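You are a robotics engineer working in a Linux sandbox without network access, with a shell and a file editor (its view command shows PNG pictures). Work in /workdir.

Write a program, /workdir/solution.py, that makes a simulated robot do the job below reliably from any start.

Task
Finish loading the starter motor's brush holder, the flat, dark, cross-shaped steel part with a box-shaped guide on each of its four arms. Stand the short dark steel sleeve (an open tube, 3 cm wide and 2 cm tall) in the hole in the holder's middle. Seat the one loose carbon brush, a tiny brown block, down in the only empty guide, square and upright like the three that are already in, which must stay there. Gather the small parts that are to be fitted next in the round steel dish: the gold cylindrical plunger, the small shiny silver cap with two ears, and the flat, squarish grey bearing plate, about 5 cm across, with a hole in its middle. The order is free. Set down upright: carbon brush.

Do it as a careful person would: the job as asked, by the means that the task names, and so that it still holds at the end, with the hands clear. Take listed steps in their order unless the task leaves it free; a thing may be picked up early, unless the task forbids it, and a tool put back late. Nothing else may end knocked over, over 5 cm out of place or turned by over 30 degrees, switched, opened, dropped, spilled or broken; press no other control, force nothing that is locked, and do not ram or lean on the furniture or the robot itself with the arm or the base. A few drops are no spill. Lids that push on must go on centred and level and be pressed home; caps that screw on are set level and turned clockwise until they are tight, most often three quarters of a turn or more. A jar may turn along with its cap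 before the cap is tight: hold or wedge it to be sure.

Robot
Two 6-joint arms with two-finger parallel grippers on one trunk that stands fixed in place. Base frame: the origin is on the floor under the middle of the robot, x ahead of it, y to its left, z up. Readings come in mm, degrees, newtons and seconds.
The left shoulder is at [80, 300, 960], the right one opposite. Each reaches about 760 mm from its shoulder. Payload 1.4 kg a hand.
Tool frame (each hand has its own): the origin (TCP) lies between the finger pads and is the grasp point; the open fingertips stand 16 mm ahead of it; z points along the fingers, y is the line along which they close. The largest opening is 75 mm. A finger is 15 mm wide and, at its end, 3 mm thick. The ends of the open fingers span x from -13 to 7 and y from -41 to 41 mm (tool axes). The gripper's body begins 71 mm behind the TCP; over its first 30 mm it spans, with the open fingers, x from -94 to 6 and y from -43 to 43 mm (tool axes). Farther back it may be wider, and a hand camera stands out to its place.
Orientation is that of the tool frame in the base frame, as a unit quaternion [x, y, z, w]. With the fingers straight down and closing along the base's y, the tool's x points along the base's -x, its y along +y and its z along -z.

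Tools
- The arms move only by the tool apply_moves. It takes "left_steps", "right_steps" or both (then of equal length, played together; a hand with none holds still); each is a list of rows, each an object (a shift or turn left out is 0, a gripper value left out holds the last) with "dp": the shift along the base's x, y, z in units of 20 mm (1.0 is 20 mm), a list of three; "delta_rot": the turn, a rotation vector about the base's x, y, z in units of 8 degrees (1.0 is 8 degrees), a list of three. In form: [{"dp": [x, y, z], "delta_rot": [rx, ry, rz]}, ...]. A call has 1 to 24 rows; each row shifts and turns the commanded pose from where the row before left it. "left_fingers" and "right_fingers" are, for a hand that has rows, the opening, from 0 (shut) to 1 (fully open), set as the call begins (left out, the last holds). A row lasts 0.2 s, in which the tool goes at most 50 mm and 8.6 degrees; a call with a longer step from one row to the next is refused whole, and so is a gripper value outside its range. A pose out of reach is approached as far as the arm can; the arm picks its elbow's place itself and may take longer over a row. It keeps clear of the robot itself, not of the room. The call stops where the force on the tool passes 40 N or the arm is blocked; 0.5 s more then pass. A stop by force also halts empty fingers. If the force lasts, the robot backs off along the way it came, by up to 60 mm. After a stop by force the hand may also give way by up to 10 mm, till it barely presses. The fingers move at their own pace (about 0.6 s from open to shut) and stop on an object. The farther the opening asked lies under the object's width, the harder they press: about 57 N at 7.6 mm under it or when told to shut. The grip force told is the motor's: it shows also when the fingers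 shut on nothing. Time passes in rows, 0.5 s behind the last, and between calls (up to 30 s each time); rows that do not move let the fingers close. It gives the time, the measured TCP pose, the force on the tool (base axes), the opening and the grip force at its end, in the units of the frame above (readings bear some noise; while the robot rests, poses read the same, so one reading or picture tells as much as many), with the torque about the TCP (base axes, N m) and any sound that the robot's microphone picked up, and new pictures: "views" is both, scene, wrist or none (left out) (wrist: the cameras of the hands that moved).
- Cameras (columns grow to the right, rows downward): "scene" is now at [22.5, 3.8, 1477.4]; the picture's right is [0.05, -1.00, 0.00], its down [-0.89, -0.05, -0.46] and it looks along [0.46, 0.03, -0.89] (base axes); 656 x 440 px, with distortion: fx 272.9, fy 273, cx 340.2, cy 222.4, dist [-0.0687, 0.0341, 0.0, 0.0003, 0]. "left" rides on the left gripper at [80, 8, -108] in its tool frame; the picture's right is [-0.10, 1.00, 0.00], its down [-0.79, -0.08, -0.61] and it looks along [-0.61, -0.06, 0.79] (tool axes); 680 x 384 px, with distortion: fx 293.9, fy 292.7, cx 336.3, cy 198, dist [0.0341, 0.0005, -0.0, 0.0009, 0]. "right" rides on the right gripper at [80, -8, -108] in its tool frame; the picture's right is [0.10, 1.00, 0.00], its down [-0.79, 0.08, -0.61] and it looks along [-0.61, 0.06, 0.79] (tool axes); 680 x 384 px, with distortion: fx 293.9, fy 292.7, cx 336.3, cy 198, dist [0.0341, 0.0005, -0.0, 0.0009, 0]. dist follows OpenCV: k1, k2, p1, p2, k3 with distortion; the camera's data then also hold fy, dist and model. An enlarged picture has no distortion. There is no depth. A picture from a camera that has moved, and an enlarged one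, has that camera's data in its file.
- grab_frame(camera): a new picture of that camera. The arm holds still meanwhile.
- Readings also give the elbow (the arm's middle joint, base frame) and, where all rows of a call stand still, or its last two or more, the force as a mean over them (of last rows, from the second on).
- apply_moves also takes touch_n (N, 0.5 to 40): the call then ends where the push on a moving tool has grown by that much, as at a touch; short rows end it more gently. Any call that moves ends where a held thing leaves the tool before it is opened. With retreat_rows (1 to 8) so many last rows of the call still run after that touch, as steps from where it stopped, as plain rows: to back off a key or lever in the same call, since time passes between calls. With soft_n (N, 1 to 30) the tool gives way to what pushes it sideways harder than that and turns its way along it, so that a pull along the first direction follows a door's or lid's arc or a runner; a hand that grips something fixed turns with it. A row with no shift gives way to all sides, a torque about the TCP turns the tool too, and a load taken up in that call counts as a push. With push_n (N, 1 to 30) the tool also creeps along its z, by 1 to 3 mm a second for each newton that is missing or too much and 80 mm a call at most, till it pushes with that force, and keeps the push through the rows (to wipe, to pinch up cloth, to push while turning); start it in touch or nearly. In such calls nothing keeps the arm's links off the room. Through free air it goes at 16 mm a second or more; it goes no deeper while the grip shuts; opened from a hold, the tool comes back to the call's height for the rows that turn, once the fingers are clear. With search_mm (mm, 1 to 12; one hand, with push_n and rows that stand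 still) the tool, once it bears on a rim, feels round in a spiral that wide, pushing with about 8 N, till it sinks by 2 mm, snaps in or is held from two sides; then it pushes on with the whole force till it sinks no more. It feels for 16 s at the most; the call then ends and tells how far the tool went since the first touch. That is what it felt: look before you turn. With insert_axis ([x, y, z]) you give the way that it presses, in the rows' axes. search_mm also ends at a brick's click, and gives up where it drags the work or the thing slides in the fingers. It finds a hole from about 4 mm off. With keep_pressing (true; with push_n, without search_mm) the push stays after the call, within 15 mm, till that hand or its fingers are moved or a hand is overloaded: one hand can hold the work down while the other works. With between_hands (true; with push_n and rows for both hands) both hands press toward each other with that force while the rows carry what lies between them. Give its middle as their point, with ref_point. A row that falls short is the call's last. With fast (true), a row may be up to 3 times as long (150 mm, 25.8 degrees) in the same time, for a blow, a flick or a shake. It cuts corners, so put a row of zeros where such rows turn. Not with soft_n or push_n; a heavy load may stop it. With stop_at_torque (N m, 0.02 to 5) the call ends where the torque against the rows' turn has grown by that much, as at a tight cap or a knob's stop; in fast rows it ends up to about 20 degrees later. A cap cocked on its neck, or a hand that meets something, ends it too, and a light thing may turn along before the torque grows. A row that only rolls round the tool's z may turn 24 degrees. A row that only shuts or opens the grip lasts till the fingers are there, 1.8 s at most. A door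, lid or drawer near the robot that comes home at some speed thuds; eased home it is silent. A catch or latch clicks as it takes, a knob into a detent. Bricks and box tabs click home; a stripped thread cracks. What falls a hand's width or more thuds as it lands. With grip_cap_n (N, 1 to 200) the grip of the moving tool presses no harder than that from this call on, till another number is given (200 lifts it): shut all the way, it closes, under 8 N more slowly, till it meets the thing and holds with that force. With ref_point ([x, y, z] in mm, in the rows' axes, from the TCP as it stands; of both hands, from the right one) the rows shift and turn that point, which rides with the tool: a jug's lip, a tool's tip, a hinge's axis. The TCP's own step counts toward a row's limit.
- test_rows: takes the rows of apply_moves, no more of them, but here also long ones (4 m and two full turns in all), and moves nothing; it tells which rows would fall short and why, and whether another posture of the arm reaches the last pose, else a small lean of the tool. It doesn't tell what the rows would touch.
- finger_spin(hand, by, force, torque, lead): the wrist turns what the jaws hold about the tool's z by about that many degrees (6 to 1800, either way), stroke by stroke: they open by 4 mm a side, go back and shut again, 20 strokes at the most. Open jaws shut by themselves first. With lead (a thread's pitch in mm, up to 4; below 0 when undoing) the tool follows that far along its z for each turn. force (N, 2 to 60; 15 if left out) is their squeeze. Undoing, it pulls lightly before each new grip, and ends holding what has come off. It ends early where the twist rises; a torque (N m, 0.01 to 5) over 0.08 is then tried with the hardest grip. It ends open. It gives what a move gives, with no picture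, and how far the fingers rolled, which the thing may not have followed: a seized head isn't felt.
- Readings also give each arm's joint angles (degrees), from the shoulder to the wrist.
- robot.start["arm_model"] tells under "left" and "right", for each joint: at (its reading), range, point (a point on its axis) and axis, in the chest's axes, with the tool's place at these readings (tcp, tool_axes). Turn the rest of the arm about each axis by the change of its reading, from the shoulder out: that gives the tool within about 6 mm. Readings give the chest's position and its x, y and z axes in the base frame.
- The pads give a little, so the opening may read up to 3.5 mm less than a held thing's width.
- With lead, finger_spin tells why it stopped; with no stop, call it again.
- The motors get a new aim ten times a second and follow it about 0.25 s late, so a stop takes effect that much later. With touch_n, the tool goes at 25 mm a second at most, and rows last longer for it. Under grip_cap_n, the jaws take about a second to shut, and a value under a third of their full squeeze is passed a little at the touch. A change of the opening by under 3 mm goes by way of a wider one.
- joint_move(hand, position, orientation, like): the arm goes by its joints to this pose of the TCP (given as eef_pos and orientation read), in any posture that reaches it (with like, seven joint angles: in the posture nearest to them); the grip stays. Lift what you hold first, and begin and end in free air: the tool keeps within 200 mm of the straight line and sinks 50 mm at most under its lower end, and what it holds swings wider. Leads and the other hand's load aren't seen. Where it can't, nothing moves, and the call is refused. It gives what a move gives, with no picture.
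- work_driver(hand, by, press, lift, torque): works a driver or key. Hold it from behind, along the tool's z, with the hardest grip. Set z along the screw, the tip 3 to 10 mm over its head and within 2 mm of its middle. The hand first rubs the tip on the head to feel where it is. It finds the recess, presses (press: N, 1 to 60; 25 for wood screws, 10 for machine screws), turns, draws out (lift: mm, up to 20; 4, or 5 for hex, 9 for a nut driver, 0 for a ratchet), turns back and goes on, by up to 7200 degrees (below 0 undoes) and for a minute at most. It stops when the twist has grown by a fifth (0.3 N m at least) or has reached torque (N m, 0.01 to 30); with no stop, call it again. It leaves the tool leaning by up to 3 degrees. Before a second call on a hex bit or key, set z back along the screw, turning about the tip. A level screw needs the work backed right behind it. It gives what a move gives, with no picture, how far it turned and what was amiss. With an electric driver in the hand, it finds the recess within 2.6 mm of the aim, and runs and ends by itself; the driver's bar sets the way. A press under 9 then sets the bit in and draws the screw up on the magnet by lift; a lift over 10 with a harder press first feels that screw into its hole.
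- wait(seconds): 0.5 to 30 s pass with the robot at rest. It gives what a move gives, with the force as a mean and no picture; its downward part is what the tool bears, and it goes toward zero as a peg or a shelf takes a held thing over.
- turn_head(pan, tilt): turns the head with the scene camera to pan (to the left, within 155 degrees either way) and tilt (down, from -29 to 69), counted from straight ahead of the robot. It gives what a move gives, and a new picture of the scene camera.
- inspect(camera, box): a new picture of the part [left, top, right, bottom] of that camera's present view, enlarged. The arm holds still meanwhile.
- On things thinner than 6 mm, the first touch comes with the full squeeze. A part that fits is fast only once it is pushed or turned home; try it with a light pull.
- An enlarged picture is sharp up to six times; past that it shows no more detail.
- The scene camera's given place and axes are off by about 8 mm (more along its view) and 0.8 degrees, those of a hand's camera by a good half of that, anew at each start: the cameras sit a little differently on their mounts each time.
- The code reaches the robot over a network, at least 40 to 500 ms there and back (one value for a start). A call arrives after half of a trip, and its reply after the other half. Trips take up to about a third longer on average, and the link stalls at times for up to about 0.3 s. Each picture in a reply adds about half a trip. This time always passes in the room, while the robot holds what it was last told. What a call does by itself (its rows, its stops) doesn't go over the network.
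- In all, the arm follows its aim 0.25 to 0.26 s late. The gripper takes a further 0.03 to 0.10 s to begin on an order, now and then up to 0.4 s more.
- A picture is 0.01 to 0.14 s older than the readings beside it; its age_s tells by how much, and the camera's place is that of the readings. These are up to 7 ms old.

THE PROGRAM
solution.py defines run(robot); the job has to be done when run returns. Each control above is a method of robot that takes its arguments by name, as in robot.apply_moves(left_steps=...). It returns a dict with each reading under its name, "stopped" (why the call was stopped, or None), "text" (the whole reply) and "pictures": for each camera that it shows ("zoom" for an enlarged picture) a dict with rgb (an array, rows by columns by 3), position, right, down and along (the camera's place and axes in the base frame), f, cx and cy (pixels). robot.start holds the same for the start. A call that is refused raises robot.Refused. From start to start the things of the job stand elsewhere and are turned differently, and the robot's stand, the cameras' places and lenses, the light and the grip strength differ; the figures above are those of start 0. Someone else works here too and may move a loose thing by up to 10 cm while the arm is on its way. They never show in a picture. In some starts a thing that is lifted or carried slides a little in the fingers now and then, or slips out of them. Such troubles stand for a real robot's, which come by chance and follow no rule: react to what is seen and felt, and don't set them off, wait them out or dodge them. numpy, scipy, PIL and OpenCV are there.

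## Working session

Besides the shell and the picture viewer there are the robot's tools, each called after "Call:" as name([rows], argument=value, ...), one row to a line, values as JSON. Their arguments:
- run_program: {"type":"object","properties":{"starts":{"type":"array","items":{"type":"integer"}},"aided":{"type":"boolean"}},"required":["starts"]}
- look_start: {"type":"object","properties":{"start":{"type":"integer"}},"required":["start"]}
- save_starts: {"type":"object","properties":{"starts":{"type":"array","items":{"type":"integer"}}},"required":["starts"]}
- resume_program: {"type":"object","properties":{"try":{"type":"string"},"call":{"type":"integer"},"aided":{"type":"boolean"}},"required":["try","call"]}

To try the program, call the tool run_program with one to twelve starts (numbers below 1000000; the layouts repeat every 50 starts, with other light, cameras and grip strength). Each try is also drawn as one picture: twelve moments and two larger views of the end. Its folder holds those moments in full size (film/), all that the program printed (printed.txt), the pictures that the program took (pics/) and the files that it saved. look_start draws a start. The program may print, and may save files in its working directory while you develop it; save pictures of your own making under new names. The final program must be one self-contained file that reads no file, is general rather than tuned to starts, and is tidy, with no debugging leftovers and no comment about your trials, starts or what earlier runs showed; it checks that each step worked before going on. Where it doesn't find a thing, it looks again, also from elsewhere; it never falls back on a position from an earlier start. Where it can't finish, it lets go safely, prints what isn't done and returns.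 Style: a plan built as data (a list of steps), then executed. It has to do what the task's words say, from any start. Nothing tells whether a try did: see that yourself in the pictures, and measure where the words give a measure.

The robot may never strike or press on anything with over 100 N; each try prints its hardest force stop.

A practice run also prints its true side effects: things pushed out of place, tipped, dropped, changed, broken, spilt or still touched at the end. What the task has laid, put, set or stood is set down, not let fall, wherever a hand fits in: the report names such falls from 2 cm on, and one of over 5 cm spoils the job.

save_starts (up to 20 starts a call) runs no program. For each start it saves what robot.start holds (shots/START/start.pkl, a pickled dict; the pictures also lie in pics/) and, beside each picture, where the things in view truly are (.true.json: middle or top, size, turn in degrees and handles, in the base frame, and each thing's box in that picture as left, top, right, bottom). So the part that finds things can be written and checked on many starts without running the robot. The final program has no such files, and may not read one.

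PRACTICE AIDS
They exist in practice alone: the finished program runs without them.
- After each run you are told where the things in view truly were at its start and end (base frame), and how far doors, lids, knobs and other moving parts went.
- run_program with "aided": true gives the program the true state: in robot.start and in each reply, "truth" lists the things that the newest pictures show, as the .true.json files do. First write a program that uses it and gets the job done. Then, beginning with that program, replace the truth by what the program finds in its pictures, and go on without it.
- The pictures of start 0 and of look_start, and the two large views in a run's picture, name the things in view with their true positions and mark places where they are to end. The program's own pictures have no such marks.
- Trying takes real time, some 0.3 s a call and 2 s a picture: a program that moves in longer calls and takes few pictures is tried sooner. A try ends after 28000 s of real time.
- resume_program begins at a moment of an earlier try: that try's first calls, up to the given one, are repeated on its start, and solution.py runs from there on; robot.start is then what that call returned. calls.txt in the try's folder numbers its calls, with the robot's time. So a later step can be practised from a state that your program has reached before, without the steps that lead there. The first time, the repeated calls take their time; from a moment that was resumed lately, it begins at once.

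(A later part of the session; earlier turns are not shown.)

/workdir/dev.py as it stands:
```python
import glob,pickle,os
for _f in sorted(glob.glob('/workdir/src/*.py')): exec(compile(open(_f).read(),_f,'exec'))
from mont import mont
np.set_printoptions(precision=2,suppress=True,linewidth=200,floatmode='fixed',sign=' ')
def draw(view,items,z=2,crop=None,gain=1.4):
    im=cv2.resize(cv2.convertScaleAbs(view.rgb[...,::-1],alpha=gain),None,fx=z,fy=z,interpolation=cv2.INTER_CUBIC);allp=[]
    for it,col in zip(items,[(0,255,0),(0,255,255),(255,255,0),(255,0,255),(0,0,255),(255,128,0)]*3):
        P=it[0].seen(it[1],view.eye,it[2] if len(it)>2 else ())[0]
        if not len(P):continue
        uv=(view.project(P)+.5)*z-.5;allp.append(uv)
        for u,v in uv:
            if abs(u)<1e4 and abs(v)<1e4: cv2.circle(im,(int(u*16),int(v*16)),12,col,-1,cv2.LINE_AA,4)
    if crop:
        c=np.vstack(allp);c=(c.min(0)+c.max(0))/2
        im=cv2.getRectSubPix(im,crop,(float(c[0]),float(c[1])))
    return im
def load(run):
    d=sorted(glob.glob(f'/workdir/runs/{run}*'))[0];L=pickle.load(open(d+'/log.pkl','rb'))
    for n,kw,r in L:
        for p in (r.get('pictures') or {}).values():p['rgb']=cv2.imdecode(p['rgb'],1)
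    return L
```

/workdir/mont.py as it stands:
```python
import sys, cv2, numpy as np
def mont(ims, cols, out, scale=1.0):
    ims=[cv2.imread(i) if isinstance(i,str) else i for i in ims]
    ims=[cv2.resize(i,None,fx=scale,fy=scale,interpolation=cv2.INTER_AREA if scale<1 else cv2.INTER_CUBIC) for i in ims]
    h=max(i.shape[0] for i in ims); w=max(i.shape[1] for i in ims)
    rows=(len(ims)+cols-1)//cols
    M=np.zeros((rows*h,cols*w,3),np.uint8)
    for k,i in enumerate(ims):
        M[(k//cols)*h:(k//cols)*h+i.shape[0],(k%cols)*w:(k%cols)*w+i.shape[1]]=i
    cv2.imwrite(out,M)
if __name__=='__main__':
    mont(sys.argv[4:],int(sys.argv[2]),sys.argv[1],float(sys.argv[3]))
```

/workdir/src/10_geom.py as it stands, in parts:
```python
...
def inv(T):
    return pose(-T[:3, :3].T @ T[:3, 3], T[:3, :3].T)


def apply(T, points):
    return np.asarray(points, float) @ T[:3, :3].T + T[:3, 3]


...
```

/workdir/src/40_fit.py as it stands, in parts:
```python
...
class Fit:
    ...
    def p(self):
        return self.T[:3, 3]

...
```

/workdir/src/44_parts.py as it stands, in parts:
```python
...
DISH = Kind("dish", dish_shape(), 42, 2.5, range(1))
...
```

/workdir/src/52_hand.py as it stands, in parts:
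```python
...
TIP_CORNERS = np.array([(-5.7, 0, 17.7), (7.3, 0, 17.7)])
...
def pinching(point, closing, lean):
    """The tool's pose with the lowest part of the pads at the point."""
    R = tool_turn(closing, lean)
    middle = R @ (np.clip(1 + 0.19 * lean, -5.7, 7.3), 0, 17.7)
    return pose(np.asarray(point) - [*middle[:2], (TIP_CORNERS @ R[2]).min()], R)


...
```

View /workdir/v/a.png

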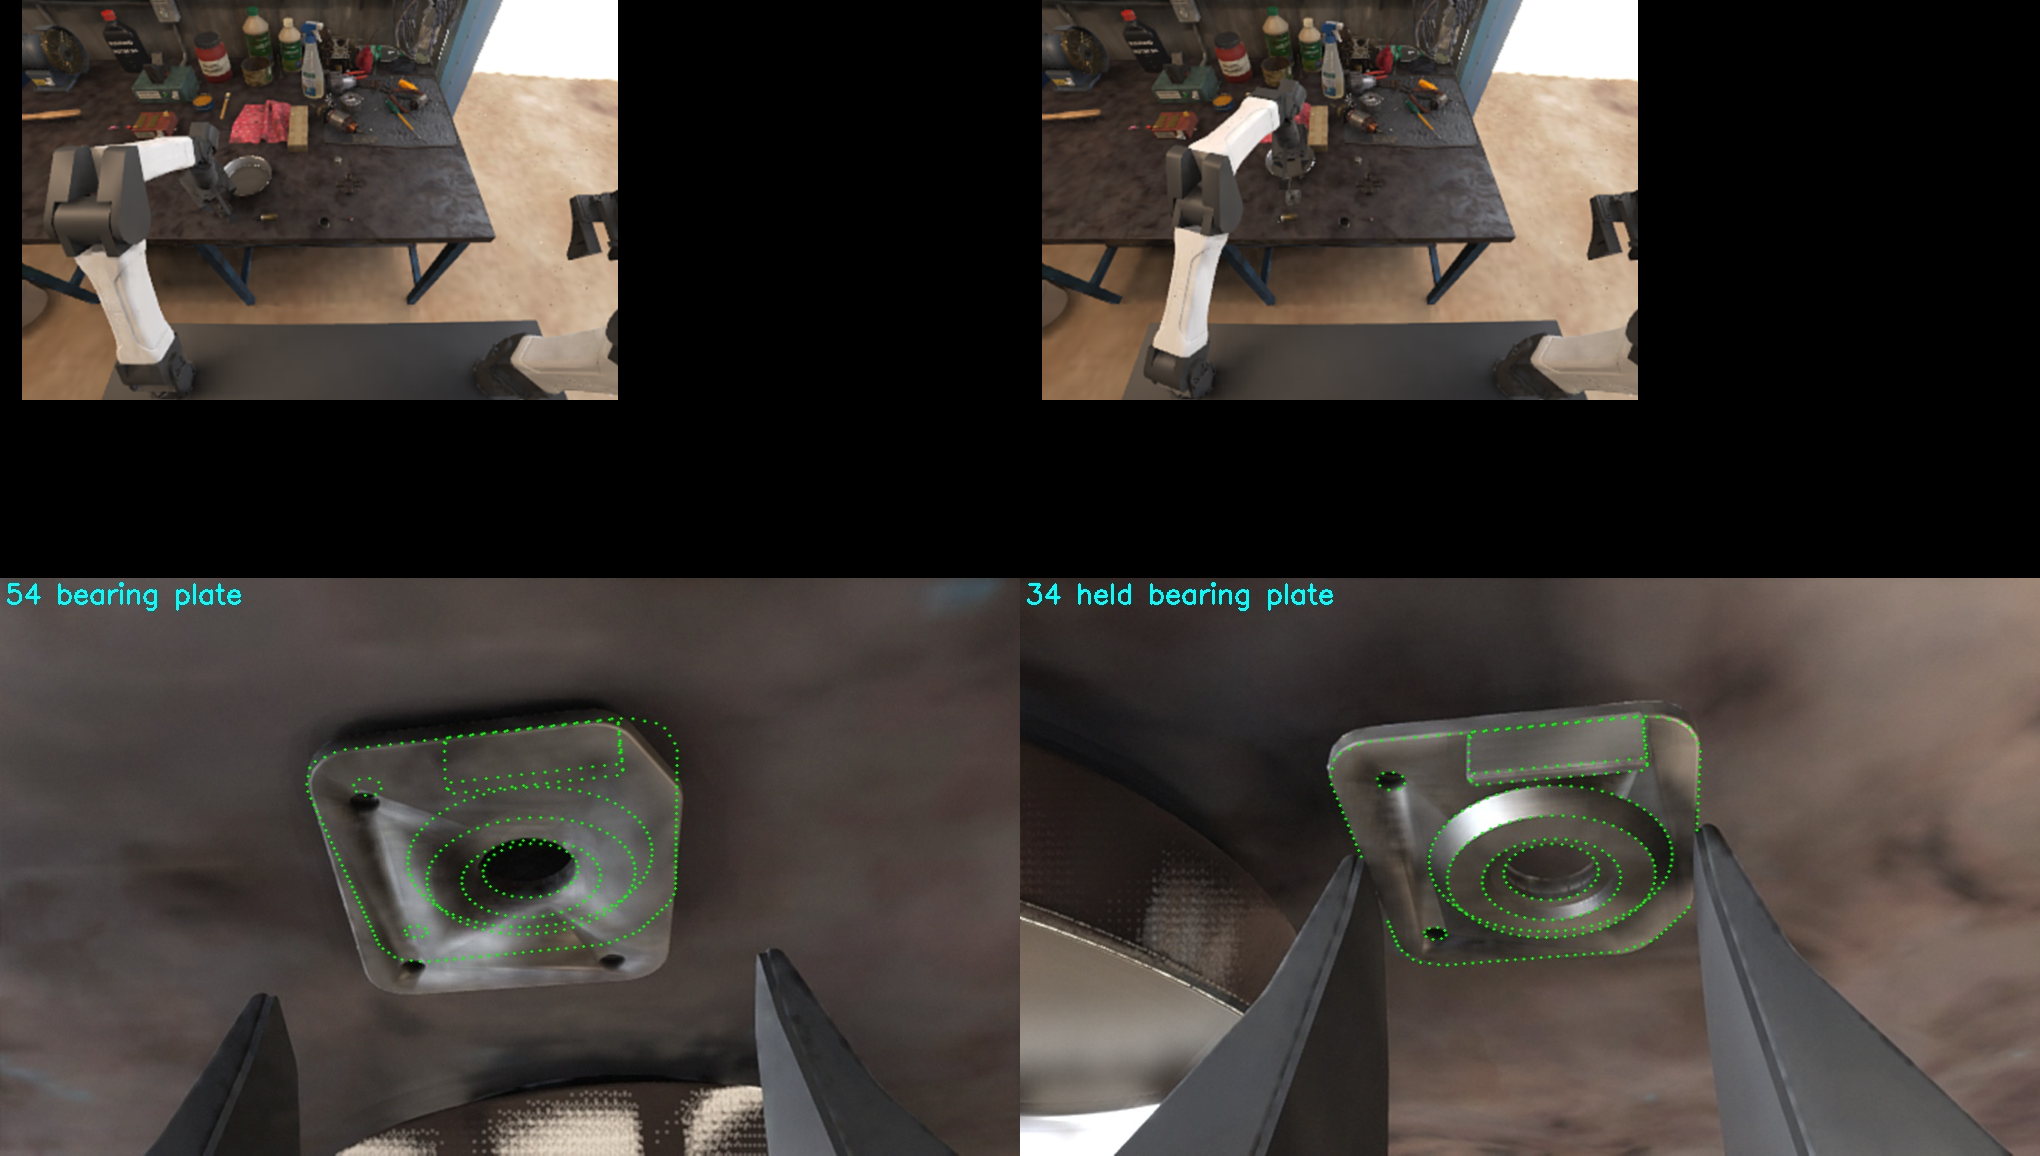

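```bash
cd /workdir && cat > t19.py <<'EOF'
import pickle,sys,numpy as np
for d in sys.argv[1:]:
    L=pickle.load(open(f'runs/{d}/log.pkl','rb'));last={};out=[];tcp={}
    for i,(n,kw,r) in enumerate(L):
        for h in('left','right'):
            if h+'_eef_pos' in r: tcp[h]=np.array(r[h+'_eef_pos']);clock=r['clock']
        for t in r.get('truth') or []:
            if 'centre' not in t or t['name']=='carbon brush' or 'bore' in t['name'] or 'guide' in t['name'] or t['name']=='dish':continue
            c=np.array(t['centre']);p=last.get(t['name'])
            if p is not None and np.linalg.norm(c-p[0])>12 and abs(c[2]-p[0][2])<1.5 and min(np.linalg.norm(c-v) for v in tcp.values())>30:
                out.append(f"{p[1]}-{i}@{clock:.0f}s {t['name']} {np.linalg.norm(c-p[0]):.0f}mm yaw{t.get('yaw',0)-p[2]:.0f} d={min(np.linalg.norm(p[0]-v) for v in tcp.values()):.0f};")
            last[t['name']]=c,i,t.get('yaw',0)
    print(d[4:],*out[:6])
EOF
python t19.py $(ls runs | grep "^01[134]"); for s in 4 11 12 14; do echo == $s; grep -v follow runs/014_start$s/notes.txt | sed -n '/route sleeve/,$p' | grep -v "bearings\|route" | head -14 | cut -c1-130; done
```

```text
start0 73-74@200s shaft cap 28mm yaw-72 d=7;
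start1 49-54@147s spring coil 109mm yaw0 d=183; 62-119@309s spring coil 113mm yaw0 d=230; 64-119@309s brush spring 95mm yaw-130 d=219; 127-128@334s brush spring 95mm yaw130 d=245; 128-128@334s brush spring 95mm yaw-130 d=244; 128-129@334s brush spring 95mm yaw130 d=245;
start2 125-126@344s brush spring 95mm yaw130 d=259; 107-126@344s spring coil 109mm yaw0 d=262; 129-130@351s brush spring 95mm yaw-130 d=238;
start3 51-52@131s shaft cap 60mm yaw-5 d=44; 56-128@310s spring coil 113mm yaw0 d=304; 71-137@333s brush spring 95mm yaw-130 d=237; 138-139@337s brush spring 95mm yaw130 d=259; 136-139@337s spring coil 104mm yaw0 d=261;
start5
start10 104-105@258s brush spring 95mm yaw-130 d=192; 104-105@258s spring coil 104mm yaw0 d=197; 112-113@277s brush spring 95mm yaw130 d=260; 112-113@277s spring coil 104mm yaw0 d=261;
start11 93-94@230s brush spring 95mm yaw130 d=226; 94-94@230s brush spring 95mm yaw-130 d=223; 94-95@230s brush spring 95mm yaw130 d=226; 95-95@230s brush spring 95mm yaw-130 d=223; 95-96@235s brush spring 95mm yaw130 d=223; 96-96@235s brush spring 95mm yaw-130 d=219;
start12
start13 24-25@67s bearing plate 52mm yaw-2 d=34; 148-149@345s brush spring 95mm yaw130 d=263; 148-149@345s spring coil 104mm yaw0 d=264; 151-151@350s brush spring 95mm yaw-130 d=238; 151-152@350s brush spring 95mm yaw130 d=260; 152-152@350s brush spring 95mm yaw-130 d=238;
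start14 66-67@160s brush spring 95mm yaw130 d=348; 66-67@160s spring coil 104mm yaw0 d=348; 72-72@171s brush spring 95mm yaw-130 d=155; 72-73@171s brush spring 95mm yaw130 d=164; 73-73@171s brush spring 95mm yaw-130 d=155; 73-74@177s brush spring 95mm yaw130 d=159;
start15 51-52@142s brush spring 95mm yaw130 d=252;
start16 25-26@82s bearing plate 63mm yaw2 d=36;
start17 18-19@63s steel parts dish 91mm yaw2 d=142; 34-35@108s steel parts dish 90mm yaw-303 d=106; 143-149@394s brush spring 95mm yaw130 d=241; 146-149@394s spring coil 104mm yaw0 d=244; 158-212@557s brush spring 95mm yaw-130 d=360; 156-217@572s spring coil 104mm yaw0 d=363;
start4 92-93@235s worn carbon brush 52mm yaw9 d=41; 119-120@307s brush spring 95mm yaw130 d=261; 119-120@307s spring coil 104mm yaw0 d=262;
start7 48-49@124s brush spring 95mm yaw130 d=323; 49-49@124s brush spring 95mm yaw-130 d=324; 49-50@124s brush spring 95mm yaw130 d=323; 50-50@124s brush spring 95mm yaw-130 d=324; 50-51@127s brush spring 95mm yaw130 d=324; 51-51@127s brush spring 95mm yaw-130 d=325;
start8 62-130@345s brush spring 95mm yaw-130 d=324;
start9 50-51@136s brush spring 95mm yaw130 d=342; 51-51@136s brush spring 95mm yaw-130 d=329; 51-52@136s brush spring 95mm yaw130 d=342; 52-52@136s brush spring 95mm yaw-130 d=329; 52-53@139s brush spring 95mm yaw130 d=342; 53-53@139s brush spring 95mm yaw-130 d=330;
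== 4
142   sight sleeve 0.56 199 [ 0.63 -0.71  0.14 -0.01 -0.02 -0.00] | true-est [ -7.74   8.66  -0.14 -22.00]
144   take miss [-1.65  0.81 -0.06 -0.21  0.11 -0.00]
146   width 30.0 30.6
148   load sleeve 0.59 181 [ 0.27 -0.01 -0.01 -0.01  0.11 -0.01] 30.0 | true-est [ -7.86   8.54  -1.48 -22.05]
153   sight brush holder 0.67 442 [-2.22  0.48  0.32  0.02  0.07 -1.64] | true-est [-6.71  8.65  0.72 -0.23]
154   load sleeve 0.51 174 [ 1.26 -0.13  0.84 -0.01  0.30 -0.01] 29.1 | true-est [ -8.29   8.38  -5.43 -21.88]
157   sight brush holder 0.71 431 [-0.01  0.17  0.33 -0.01 -0.03 -0.19] | true-est [-6.70  8.49  0.38 -0.04]
158   load sleeve 0.61 173 [-0.15 -0.01  0.03 -0.02 -0.29 -0.01] 29.1 | true-est [ -7.81   8.44  -5.17 -22.17]
159   hover miss [ 0.33  0.37 -0.41 -0.12  0.21  0.16]
160   insert miss [ 1.28  0.67  4.85 -0.25 -0.32 -0.21]
162   sight brush holder 0.71 444 [ 0.10 -0.00 -0.10  0.01 -0.01  0.12] | true-est [-6.81  8.49  0.49 -0.16]
163   load sleeve 0.64 174 [-0.12  0.03  0.09 -0.01  0.15 -0.00] 29.1 | true-est [ -8.76   9.16  -7.28 -21.93]
163   seen miss [ 1.72  0.63  5.36 -0.57 -0.50 -0.23]
163   rise 7.77213546934297
== 11
139   sight sleeve 0.6 198 [ 0.42 -0.59 -0.72 -0.01 -0.03 -0.00] | true-est [ -3.73   5.64   0.73 -53.00]
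141   take miss [-0.02  0.37 -0.27  0.15  0.05 -0.02]
143   width 29.6 30.6
145   load sleeve 0.59 169 [-0.76  0.08 -0.25 -0.01  0.09 -0.01] 29.6 | true-est [ -3.92   5.83   0.35 -52.02]
150   sight brush holder 0.66 439 [-0.70  0.11  0.03  0.05  0.09  0.16] | true-est [-3.32  5.40  0.90 -0.27]
151   load sleeve 0.58 164 [ 0.58 -0.14  0.35 -0.01 -0.01 -0.01] 29.2 | true-est [ -3.46   5.00  -1.30 -52.29]
154   sight brush holder 0.67 408 [ 0.10  0.12  0.29 -0.01 -0.02 -0.17] | true-est [-3.42  5.28  0.60 -0.10]
155   load sleeve 0.63 168 [ 0.23 -0.04  0.04  0.02  0.65  0.01] 29.2 | true-est [ -3.57   5.19  -0.76 -52.71]
156   hover miss [-0.50  0.65 -0.72 -0.02  0.32 -0.00]
157   hover miss [ 0.29 -0.04 -1.42 -0.16  0.26 -0.02]
158   insert miss [ 3.05 -0.78  8.86 -0.31 -1.48 -0.21]
160   sight brush holder 0.68 385 [ 4.60 -0.54  0.23 -0.00 -0.01 -0.51] | true-est [-3.02  4.81  0.38  0.40]
161   load sleeve 0.53 170 [ 0.15 -0.00  0.04 -0.01 -0.33 -0.00] 29.2 | true-est [ -3.24   4.52  -2.32 -52.94]
161   seen miss [ 0.38  0.28  9.71 -0.01 -1.53  0.34]
== 12
131   sight sleeve 0.54 215 [-0.07  0.04  0.27  0.01  0.01  0.00] | true-est [ -6.48   0.23  -0.27 -36.00]
133   take miss [ 0.57 -0.05  0.64 -0.03  0.14 -0.14]
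135   width 29.6 30.6
137   load sleeve 0.62 198 [ 0.55  0.08  0.18 -0.04 -0.11 -0.01] 29.6 | true-est [ -7.04  -0.05  -1.38 -34.93]
141   sight brush holder 0.67 480 [-0.17 -0.12  0.07 -0.03 -0.11  0.08] | true-est [-6.80  0.25  0.43 -0.32]
142   load sleeve 0.57 198 [ 0.09  0.01 -0.07 -0.03  0.08 -0.01] 29.6 | true-est [ -6.94   0.47  -0.67 -34.91]
145   sight brush holder 0.71 476 [ 0.04 -0.04 -0.21 -0.06 -0.04 -0.02] | true-est [-6.84  0.29  0.64 -0.30]
146   load sleeve 0.59 199 [ 0.06  0.01 -0.05 -0.03  0.08 -0.01] 29.6 | true-est [ -6.98  -0.13  -0.26 -35.25]
147   hover miss [-0.38  1.04 -1.40  0.12  0.06  0.08]
148   hover miss [-1.08  0.34 -0.41 -0.05  0.01  0.18]
149   hover miss [-0.76  0.73 -0.32 -0.09 -0.09  0.19]
150   hover miss [-0.67 -0.15 -1.12  0.03 -0.14  0.10]
151   insert miss [-0.29  0.72  1.66  0.07 -0.04  0.09]
153   sight brush holder 0.7 497 [-0.04 -0.00  0.17  0.01  0.01 -0.04] | true-est [-6.80  0.30  0.47 -0.25]
== 14
158   sight sleeve 0.7 174 [ 0.07 -0.84 -0.44 -0.01 -0.00 -0.00] | true-est [ 11.10   1.33   0.43   7.00]
160   take miss [-0.02  0.58  1.91  0.06 -0.02  0.28]
161   take miss [ 0.65  0.07  0.15  0.12 -0.03  0.01]
163   width 29.9 30.6
165   load sleeve 0.53 155 [ 0.05  0.21 -0.16  0.01 -0.07  0.00] 29.9 | true-est [ 10.54   1.18   0.46   7.05]
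170   sight brush holder 0.65 439 [-0.17 -0.61  0.44 -0.08 -0.13 -0.21] | true-est [ 12.35   1.60   0.59   0.39]
171   load sleeve 0.5 156 [ 1.04  0.04  0.37  0.00 -0.20  0.00] 30.0 | true-est [ 11.83   1.56   1.56  10.95]
174   sight brush holder 0.69 394 [-0.07  0.15  0.27 -0.01  0.02 -0.10] | true-est [ 12.42   1.46   0.32   0.49]
175   load sleeve 0.53 155 [ 0.07 -0.11 -0.15 -0.01 -0.10 -0.00] 30.0 | true-est [ 12.71   0.82   1.68  11.31]
176   hover miss [ 0.35 -1.08 -1.03 -0.25  0.05  0.15]
177   hover miss [ 0.79 -1.46  1.23 -0.19  0.14  0.04]
178   hover miss [ 1.06 -0.19  0.43  0.09 -0.08  0.13]
179   hover miss [ 0.40  0.25  0.91 -0.05  0.08 -0.03]
180   insert miss [ 2.18  0.01  6.66 -0.47 -0.80 -0.20]
```

```bash
cd /workdir
R=runs/014_start; python mont.py v/a.png 3 0.55 ${R}4/o148* ${R}4/o154* ${R}4/o163* ${R}11/o155* ${R}11/o161* ${R}11/o160* ${R}14/o175* ${R}14/o183* ${R}14/o182*; python - <<'EOF'
from dev import *
for s,ns in ((4,(142,146,147,149,150,154,159,160)),(11,(139,144,146,155,157,158)),(14,(158,164,175,179,180))):
    L=load(f'014_start{s}')
    for n in ns:
        r=L[n][2];T={t['name']:t for t in r['truth']};t=T.get('keeper sleeve')
        print(s,n,r.get('right_eef_pos'),r.get('right_contact_force'),t and (t['centre'],t['foot_top_z'],t.get('size')),T.get('brush holder',{}).get('centre'))
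print(t)
EOF
```

```text
4 142 None None ([444.0, -138.0, 809.0], [800.0, 818.0], [30.0, 30.0, 18.0]) [519.0, -99.0, 806.0]
4 146 [441.3, -139.0, 832.1] [-1.7, 0.1, 0.6] ([443.0, -138.0, 809.0], [800.0, 818.0], [30.0, 30.0, 18.0]) [519.0, -99.0, 806.0]
4 147 [443.9, -139.0, 855.5] [-0.1, -0.4, -3.1] ([445.0, -138.0, 831.0], [822.0, 840.0], [30.0, 30.0, 18.0]) [519.0, -99.0, 806.0]
4 149 [474.2, -118.5, 859.0] [-7.8, -3.5, -1.6] ([484.0, -120.0, 839.0], [820.0, 858.0], [30.0, 30.0, 18.0]) [519.0, -99.0, 806.0]
4 150 [511.8, -88.9, 850.2] [3.6, 3.0, -1.3] ([516.0, -97.0, 825.0], [815.0, 834.0], [30.0, 30.0, 18.0]) [519.0, -99.0, 806.0]
4 154 None None ([517.0, -97.0, 829.0], [820.0, 838.0], [30.0, 30.0, 18.0]) [519.0, -99.0, 806.0]
4 159 [514.2, -91.1, 846.8] [-1.3, -1.4, 1.1] ([519.0, -99.0, 823.0], [813.0, 832.0], [30.0, 30.0, 18.0]) [519.0, -99.0, 806.0]
4 160 [515.2, -90.8, 835.5] [0.6, 0.1, 3.6] ([519.0, -98.0, 811.0], [800.0, 822.0], [30.0, 30.0, 18.0]) [519.0, -99.0, 806.0]
11 139 None None ([370.0, -100.0, 809.0], [800.0, 818.0], [30.0, 30.0, 18.0]) [470.0, -150.0, 806.0]
11 144 [372.2, -98.4, 854.1] [-0.7, 0.1, -3.4] ([373.0, -99.0, 833.0], [824.0, 842.0], [30.0, 30.0, 18.0]) [470.0, -150.0, 806.0]
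11 146 [407.5, -112.3, 852.8] [-4.1, -2.4, -0.8] ([416.0, -114.0, 832.0], [816.0, 848.0], [30.0, 30.0, 18.0]) [470.0, -150.0, 806.0]
11 155 None None ([472.0, -150.0, 829.0], [819.0, 838.0], [30.0, 30.0, 18.0]) [470.0, -150.0, 806.0]
11 157 [468.1, -141.7, 850.9] [0.5, -0.3, 1.1] ([472.0, -150.0, 826.0], [817.0, 835.0], [30.0, 30.0, 18.0]) [470.0, -150.0, 806.0]
11 158 [470.9, -142.4, 843.1] [-0.2, -0.1, 4.3] ([476.0, -151.0, 819.0], [808.0, 831.0], [30.0, 30.0, 18.0]) [475.0, -151.0, 806.0]
14 158 None None ([380.0, -38.0, 809.0], [800.0, 818.0], [30.0, 30.0, 18.0]) [470.0, -150.0, 806.0]
14 164 [381.1, -41.5, 854.0] [0.5, 0.1, -2.9] ([381.0, -38.0, 832.0], [823.0, 841.0], [30.0, 30.0, 18.0]) [470.0, -150.0, 806.0]
14 175 None None ([470.0, -151.0, 828.0], [819.0, 838.0], [30.0, 30.0, 18.0]) [470.0, -150.0, 806.0]
14 179 [468.7, -148.1, 842.0] [-0.3, -0.4, 1.4] ([471.0, -151.0, 831.0], [821.0, 840.0], [30.0, 30.0, 18.0]) [470.0, -150.0, 806.0]
14 180 [470.7, -148.3, 831.6] [0.4, -0.1, 3.9] ([473.0, -151.0, 821.0], [811.0, 831.0], [30.0, 30.0, 18.0]) [471.0, -150.0, 806.0]
{'name': 'keeper sleeve', 'centre': [473.0, -151.0, 821.0], 'size': [30.0, 30.0, 18.0], 'yaw': -139.0, 'tilt': 2, 'foot_top_z': [811.0, 831.0]}
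```

View /workdir/v/a.png

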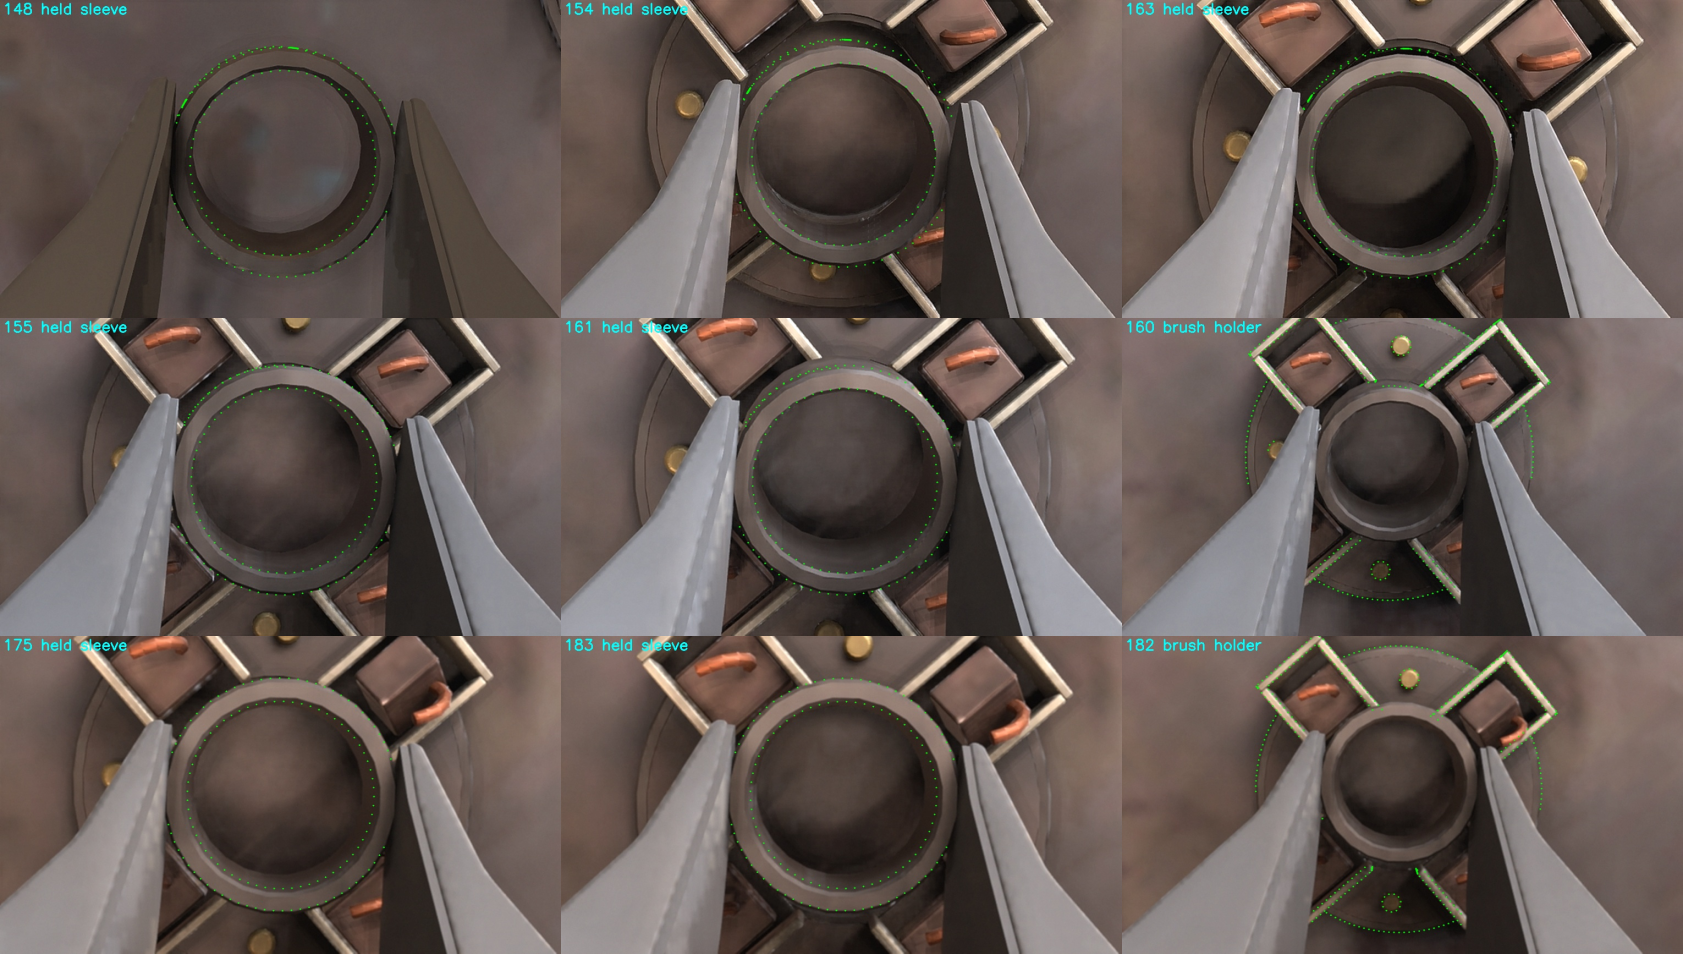

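```bash
cd /workdir && cat > t20.py <<'EOF'
import pickle,sys,re,numpy as np
# per insertion attempt: truth of thing relative to holder before/after
for d in sys.argv[2:]:
    name={'s':'keeper sleeve','b':'worn carbon brush'}[sys.argv[1]]
    L=pickle.load(open(f'runs/{d}/log.pkl','rb'));N=open(f'runs/{d}/notes.txt').read().split('\n');cur=None;k=0
    for i,l in enumerate(N):
        if ' route ' in l: cur=l;k=0
        if 'insert miss' in l and ('sleeve' in cur)==(sys.argv[1]=='s') and k<3:
            n=int(l.split()[0]);k+=1
            def rel(m):
                T={t['name']:t for t in L[m][2]['truth']}
                if name not in T or 'brush holder' not in T: return None
                t=T[name];h=T['brush holder'];return f"{np.array(t['centre'])-[*h['centre'][:2],800]+(0,26*(sys.argv[1]=='b'),0)} t{t.get('tilt',0)}"
            hov=[x for x in N[:i] if 'hover miss' in x][-1];f=lambda x:np.array(x.split('[')[1].split()[:3],float).round(1)
            print(d[9:],n,' '.join(cur.split()[-9:-4]) if k==1 else '',f(hov),rel(n-1),'->',f(l),rel(n))
EOF
python t20.py s $(ls runs | grep "^014") | tr -s ' ' | cut -c1-150; python - <<'EOF'
from dev import *
for lean in (-35,-30,0,30):
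    T=pinching((0,0,12.8),90,lean);print(lean,T[:3,3],apply(T,TIP_CORNERS))
EOF
```

```text
10 156 -30 closing 45 brush holder [-0.5 0.4 -0.7] [-1. 1. 27.] t0 -> [-0.1 0.8 1.3] [-1. 2. 12.] t1
10 166 [0.5 0. 0.2] [ 0. 1. 28.] t1 -> [-0.1 -0.2 0.6] [-1. 1. 11.] t2
11 158 -30 closing 15 brush holder [ 0.3 -0. -1.4] [ 2. 0. 26.] t1 -> [ 3. -0.8 8.9] [ 1. 0. 19.] t8
11 168 [ 0.2 -0.5 1. ] [ 2. 0. 29.] t8 -> [ 4.4 -0.2 10.2] [ 2. -1. 21.] t10
11 178 [-0. 0.4 0.1] [ 2. 0. 24.] t6 -> [ 4. -1.2 13.6] [ 6. -1. 21.] t4
12 151 -20 closing -120 brush holder [-0.7 -0.2 -1.1] [-2. 0. 26.] t0 -> [-0.3 0.7 1.7] [-1. 1. 12.] t1
12 163 [-1. 0.8 -0.5] [-2. 1. 27.] t0 -> [-0.1 0.4 1.4] [-1. 1. 12.] t2
12 175 [-0.5 1.2 0.8] [-2. 2. 28.] t0 -> [-0.6 0.8 3. ] [-2. 0. 12.] t1
14 180 -30 closing 15 brush holder [0.4 0.2 0.9] [ 1. -1. 31.] t1 -> [2.2 0. 6.7] [ 2. -1. 21.] t2
14 189 [-0.3 0.4 1.3] [ 0. -1. 31.] t1 -> [ 2.1 -0.2 7.1] [ 3. -2. 21.] t2
14 198 [ 0.4 -0.1 1.2] [ 1. -1. 31.] t1 -> [ 1.5 -1.3 7.1] [ 2. -2. 21.] t2
17 269 30 closing 135 brush holder [ 0.5 0.5 -1.6] [ 1. 1. 26.] t0 -> [5.7 1.7 8.1] [ 7. 3. 21.] t2
17 278 [ 0.2 -0.5 -5.7] [ 0. 0. 22.] t0 -> [-0.2 -0.2 1. ] [ 0. 0. 14.] t0
17 290 [-0. 1.5 0.4] [ 0. 2. 25.] t0 -> [0.6 0.3 1.6] [ 1. 1. 11.] t1
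4 160 -30 closing 0 brush holder [ 0.3 0.4 -0.4] [ 0. 0. 23.] t1 -> [1.3 0.7 4.8] [ 0. 1. 11.] t6
7 169 -35 closing 15 brush holder [-1.1 0. -0.2] [-1. 0. 28.] t0 -> [0.5 0.8 0.2] [ 0. 1. 11.] t1
8 248 -35 closing 0 brush holder [ 0. -0.2 -1.1] [ 1. 0. 26.] t0 -> [0.6 0.9 1.6] [ 1. 1. 14.] t0
8 257 [-0.2 -0.4 -0.6] [ 0. 0. 27.] t0 -> [-1.3 0. 0. ] [ 0. 0. 12.] t0
8 269 [-0.7 0.1 0.6] [ 0. 1. 28.] t0 -> [-0.4 0.8 0.8] [ 0. 1. 13.] t0
9 152 -35 closing 0 brush holder [-0.4 0.1 0.4] [-1. -1. 28.] t1 -> [-0. 0.5 0.2] [ 0. -1. 13.] t1
9 161 [0.1 0.2 1. ] [-1. -1. 28.] t1 -> [-0.5 0.3 -0. ] [-1. 0. 12.] t0
9 173 [-1.2 0.9 -0.5] [-2. 0. 26.] t0 -> [-0.3 1.5 -0.3] [-1. 0. 12.] t0
-35 [  5.52   0.00  30.57] [[  0.04   0.00  12.80]
 [-10.61   0.00  20.26]]
-30 [  4.78   0.00  30.98] [[  0.87   0.00  12.80]
 [-10.39   0.00  19.30]]
0 [  1.00   0.00  30.50] [[ 6.70  0.00 12.80]
 [-6.30  0.00 12.80]]
30 [-3.05  0.00 31.78] [[10.74  0.00 19.30]
 [-0.52  0.00 12.80]]
```

```bash
cd /workdir && grep -n "12\.8\|(0, 0, 11)" solution.py | cut -c1-140; for s in 9 10; do grep -v follow runs/014_start$s/notes.txt | sed -n '/route sleeve/,$p' | grep -v "bearings\|route\|hover" | head -13 | cut -c1-130; done
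```

```text
546:              [((0, 0, 12.8), a, 30.6) for a in range(0, 360, 15)], -25)
133   sight sleeve 0.64 179 [ 0.83 -0.13  0.06  0.00 -0.05 -0.00] | true-est [ -1.62  -0.18  -0.06 -50.00]
135   take miss [-0.92 -0.00 -0.69  0.02  0.18 -0.33]
137   width 29.5 30.6
139   load sleeve 0.61 152 [ 0.62  0.06  0.39  0.00 -0.02  0.00] 29.5 | true-est [ -2.67  -0.11  -1.41 -49.56]
144   sight brush holder 0.69 479 [-0.42  0.18  0.61  0.06  0.02  0.02] | true-est [-0.81 -0.33  0.27  0.06]
145   load sleeve 0.6 152 [ 0.44  0.20  0.18  0.01 -0.09  0.00] 29.5 | true-est [ -0.60  -0.01  -0.90 -49.31]
148   sight brush holder 0.72 468 [-0.11  0.09 -0.03  0.03  0.02 -0.01] | true-est [-0.70 -0.42  0.30  0.07]
149   load sleeve 0.6 152 [-0.13  0.27 -0.18  0.01  0.08  0.01] 29.5 | true-est [ -0.81   0.45  -0.20 -49.62]
152   insert miss [-0.05  0.48  0.19  0.03 -0.17  0.20]
154   sight brush holder 0.72 442 [-0.07 -0.13 -0.41 -0.06  0.02  0.14] | true-est [-0.63 -0.29  0.71 -0.07]
155   load sleeve 0.65 150 [ 0.11 -0.14  0.02 -0.01  0.05 -0.00] 29.5 | true-est [ -0.33  -0.32  -0.86 -49.96]
155   seen miss [-0.34 -0.87  0.45 -0.19 -0.13 -0.11]
155   rise 4.5739166156032525
137   sight sleeve 0.51 176 [ 0.07 -0.22  0.55 -0.04 -0.03  0.00] | true-est [ 16.48   8.17  -0.55 -45.00]
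139   take miss [-0.11 -0.09 -0.17  0.04 -0.07  0.15]
141   width 29.4 30.6
143   load sleeve 0.5 162 [ 0.17  0.11 -0.08  0.01 -0.01  0.01] 29.4 | true-est [ 16.51   8.42  -1.49 -45.19]
148   sight brush holder 0.68 451 [-0.31  0.10  0.17 -0.02 -0.06  0.21] | true-est [ 17.52   9.25   0.65   0.07]
149   load sleeve 0.51 160 [-0.04  0.38  0.03  0.03  0.11  0.02] 29.4 | true-est [ 17.29   9.04  -0.18 -45.76]
152   sight brush holder 0.69 422 [-0.02  0.07  0.26 -0.02  0.02 -0.11] | true-est [ 17.54   9.17   0.39   0.18]
153   load sleeve 0.56 168 [ 0.39 -0.37  0.29  0.00  0.81  0.01] 29.4 | true-est [ 17.77   9.29   0.30 -44.99]
156   insert miss [-0.14  0.83  1.26  0.11 -0.12  0.09]
158   sight brush holder 0.66 454 [-0.12  0.01 -0.04 -0.01 -0.01  0.02] | true-est [ 17.66   9.16   0.43   0.16]
159   load sleeve 0.67 173 [ 0.05  0.06  0.11  0.00  0.31  0.00] 29.4 | true-est [ 17.09   9.82   1.04 -45.02]
159   seen miss [-0.63  1.39  0.96 -0.11 -0.37  0.18]
159   rise 2.3926713543752385
```

```bash
cd /workdir && cat > t21.py <<'EOF'
import pickle,sys,numpy as np
np.set_printoptions(precision=1,suppress=True,floatmode='fixed')
for d in sys.argv[1:]:
    L=pickle.load(open(f'runs/{d}/log.pkl','rb'));last={};out=[]
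    for i,(n,kw,r) in enumerate(L):
        for h in('left','right'):
            if h+'_eef_pos' not in r: continue
            p=np.array(r[h+'_eef_pos']+r[h+'_joint angles'])
            if h+'_fingers' in kw and kw.get('grip_cap_n')==20 and np.linalg.norm((p-last[h])[:3])>0.7: out.append(f"{i}:{(p-last[h])[:3]}".replace('  ',' '))
            last[h]=p
    print(d[9:],sum(kw.get('grip_cap_n')==20 for n,kw,r in L),*out)
EOF
python t21.py $(ls runs | grep "^014") | cut -c1-250; python - <<'EOF'
from dev import *
L=load('014_start9')
for n in range(134,139):
    r=L[n][2];print(n,r['clock'],r.get('right_eef_pos'),r.get('right_joint angles'),r.get('right_contact_force'),r['right_gripper_width'])
EOF
```

```text
10 15 38:[2.0 1.9 0.2] 76:[-0.4 -0.2 -2.8] 86:[-0.7 0.3 -1.5] 96:[ 0.0 0.0 -2.4] 109:[-0.7 0.4 -2.5] 140:[ 0.3 -0.4 -0.7] 170:[-0.3 -0.4 -0.8]
11 14 27:[ 1.9 -0.8 -0.3] 37:[-0.5 0.7 -1.8] 58:[-1.1 0.2 -3.2] 68:[-0.7 0.0 -1.5] 99:[-1.2 0.3 -1.5] 132:[-0.5 0.0 -1.0]
12 14 38:[ 1.4 -1.3 0.2] 53:[ 0.0 0.3 -0.9] 54:[ 1.2 -0.2 -0.2] 85:[0.0 0.5 0.5] 106:[-0.3 -0.5 -1.1] 134:[-0.6 -1.2 -2.0]
13 14 38:[ 0.0 -1.3 -0.2] 54:[ 0.2 -0.8 -0.1] 70:[-0.5 -0.7 -0.3] 94:[ 1.2 -0.3 -0.3] 104:[0.7 0.3 0.8] 114:[-0.7 1.0 -1.5] 124:[ 2.2 -0.6 -0.1] 145:[-0.8 0.0 -2.8]
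14 16 28:[ 0.5 -1.0 0.0] 46:[ 0.3 -1.0 -0.5] 76:[-0.7 0.2 -1.2] 86:[-2.2 -1.5 -1.7] 100:[-0.2 0.6 -1.9] 122:[-1.2 -0.5 -4.1] 151:[ 0.1 -0.3 -1.2] 162:[-1.4 -0.5 -2.2]
15 5 38:[0.0 1.4 0.3] 61:[3.1 1.0 0.8] 62:[ 0.9 -0.5 0.1]
16 4 45:[0.0 1.0 0.0]
17 16 31:[ 1.7 -1.0 -3.1] 32:[0.9 0.0 0.1] 153:[-0.8 -0.6 -5.6] 162:[ 0.4 -0.7 -0.2] 175:[-0.2 0.0 -1.6] 185:[-0.5 -0.3 -1.2] 205:[ 2.2 -0.1 1.1] 219:[-0.3 -0.9 -1.6] 252:[-1.5 -1.0 -4.0] 253:[ 0.8 0.3 -0.2]
4 14 27:[ 0.5 0.5 -0.1] 37:[ 0.0 -0.7 -0.1] 47:[-0.2 0.0 -0.8] 57:[-1.9 0.6 -2.8] 68:[-0.5 0.2 -1.5] 78:[ 0.0 -0.1 -1.3] 113:[-0.7 -0.1 -1.4] 135:[1.3 0.8 0.0] 145:[-0.3 -0.2 -2.1]
7 18 28:[ 0.9 -0.6 0.0] 58:[-0.5 0.0 -1.4] 68:[ 0.4 0.0 -1.1] 80:[-1.6 0.3 -2.8] 102:[-0.6 -0.2 -1.9] 111:[-0.8 0.1 -2.4] 123:[-0.6 -0.1 -2.5] 141:[ 0.0 0.2 -0.7] 151:[-1.1 -0.4 -2.3] 173:[ 0.3 -0.8 -0.7]
8 23 28:[-1.0 -0.2 -0.5] 38:[ 1.5 -0.9 0.2] 59:[ 0.1 0.3 -1.7] 60:[0.6 0.4 0.1] 68:[-0.9 0.1 -1.5] 82:[-0.7 0.1 -1.9] 102:[-1.1 0.5 -2.3] 124:[-1.4 0.2 -1.7] 133:[-1.1 -0.1 -2.4] 144:[-1.1 0.1 -1.6] 163:[-0.7 -0.2 -2.8] 210:[-0.9 0.5 -2.0] 233:[ 0.3 
9 14 29:[-2.0 0.0 -0.2] 60:[-0.3 -0.6 -2.5] 70:[ 0.2 -0.5 -0.8] 105:[-1.9 0.8 -3.1] 136:[ 0.0 0.0 -2.5]
134 332.8 [535.0, -68.5, 849.5] [12.0, 57.2, 0.0, 62.0, 55.6, 56.3, 103.6] [0.1, -0.1, 0.4] 44.9
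135 336.3 [534.4, -68.9, 826.8] [11.9, 58.8, 0.0, 64.3, 51.6, 56.3, 104.1] [-1.6, -0.2, 1.2] 44.9
136 338.7 [534.4, -68.9, 824.3] [12.0, 59.1, 0.0, 64.2, 51.5, 56.3, 104.1] [-0.6, 0.1, 0.9] 32.1
137 340.8 [534.3, -68.8, 824.2] [12.0, 59.1, 0.0, 64.2, 51.5, 56.3, 104.1] [0.5, 1.1, 1.2] 29.5
138 342.7 [536.0, -68.7, 845.7] [12.0, 57.8, 0.0, 61.5, 55.7, 56.4, 104.0] [8.1, 0.5, -3.2] 29.5
```

```bash
cd /workdir && cat > t22.py <<'EOF'
import pickle,sys,numpy as np
from scipy.spatial.transform import Rotation as Ro
np.set_printoptions(precision=2,suppress=True,floatmode='fixed')
A={}
for d in sys.argv[1:]:
    L=pickle.load(open(f'runs/{d}/log.pkl','rb'));mount={}
    S=L[0][2]
    for h in('left','right'):
        mount[h]=Ro.from_quat(S[h+'_orientation']).inv().apply(np.array(S['pictures'][h]['position'])-S[h+'_eef_pos'])
    for i,(n,kw,r) in enumerate(L):
        if n!='apply_moves' or r['stopped']:continue
        h='left' if 'left_steps' in kw else 'right';st=kw[h+'_steps']
        if h+'_fingers' in kw or len(st)<4 or abs(st[-3]['dp'][2]+.2)>.02: continue
        cam=lambda r:Ro.from_quat(r[h+'_orientation']).apply(mount[h])+r[h+'_eef_pos']
        p0=cam(r);seq=''
        for n2,kw2,r2 in L[i+1:i+5]:
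            if n2=='apply_moves':
                if h+'_fingers' not in kw2:break
                p=cam(r2);seq+='F'
            elif kw2.get('camera')==h:
                p=np.array(list(r2['pictures'].values())[0]['position']);seq+='p'
            else:break
            A.setdefault(seq,[]).append(p-p0);p0=p
for k,v in sorted(A.items()):
    v=np.array(v);print(k,len(v),v.mean(0),v.std(0),np.percentile(v[:,2],[5,50,95]))
EOF
python t22.py $(ls runs | grep "^014")
```

```text
F 106 [-0.03 -0.07 -1.07] [0.82 0.51 1.07] [-3.00 -0.72  0.16]
FF 61 [ 0.09 -0.00 -0.11] [0.28 0.24 0.20] [-0.54 -0.10  0.11]
FFF 1 [0.00 0.00 0.00] [0.00 0.00 0.00] [0.00 0.00 0.00]
Fp 11 [-0.05  0.04 -0.02] [0.23 0.32 0.27] [-0.38 -0.05  0.43]
FpF 11 [ 0.22 -0.07 -0.03] [0.25 0.46 0.30] [-0.44 -0.07  0.46]
FpFp 11 [-0.07  0.02 -0.06] [0.22 0.32 0.19] [-0.28 -0.15  0.22]
p 214 [-0.01 -0.03 -0.05] [0.53 0.52 0.30] [-0.58 -0.03  0.38]
pp 214 [-0.02 -0.00 -0.05] [0.06 0.04 0.08] [-0.10  0.00  0.00]
ppF 7 [ 0.63 -0.20 -0.05] [0.18 0.30 0.22] [-0.33  0.01  0.26]
ppp 119 [-0.01  0.01 -0.03] [0.04 0.07 0.06] [-0.10  0.00  0.00]
pppF 18 [-0.15 -0.03 -1.10] [0.49 0.76 1.50] [-3.39 -0.81  0.42]
```

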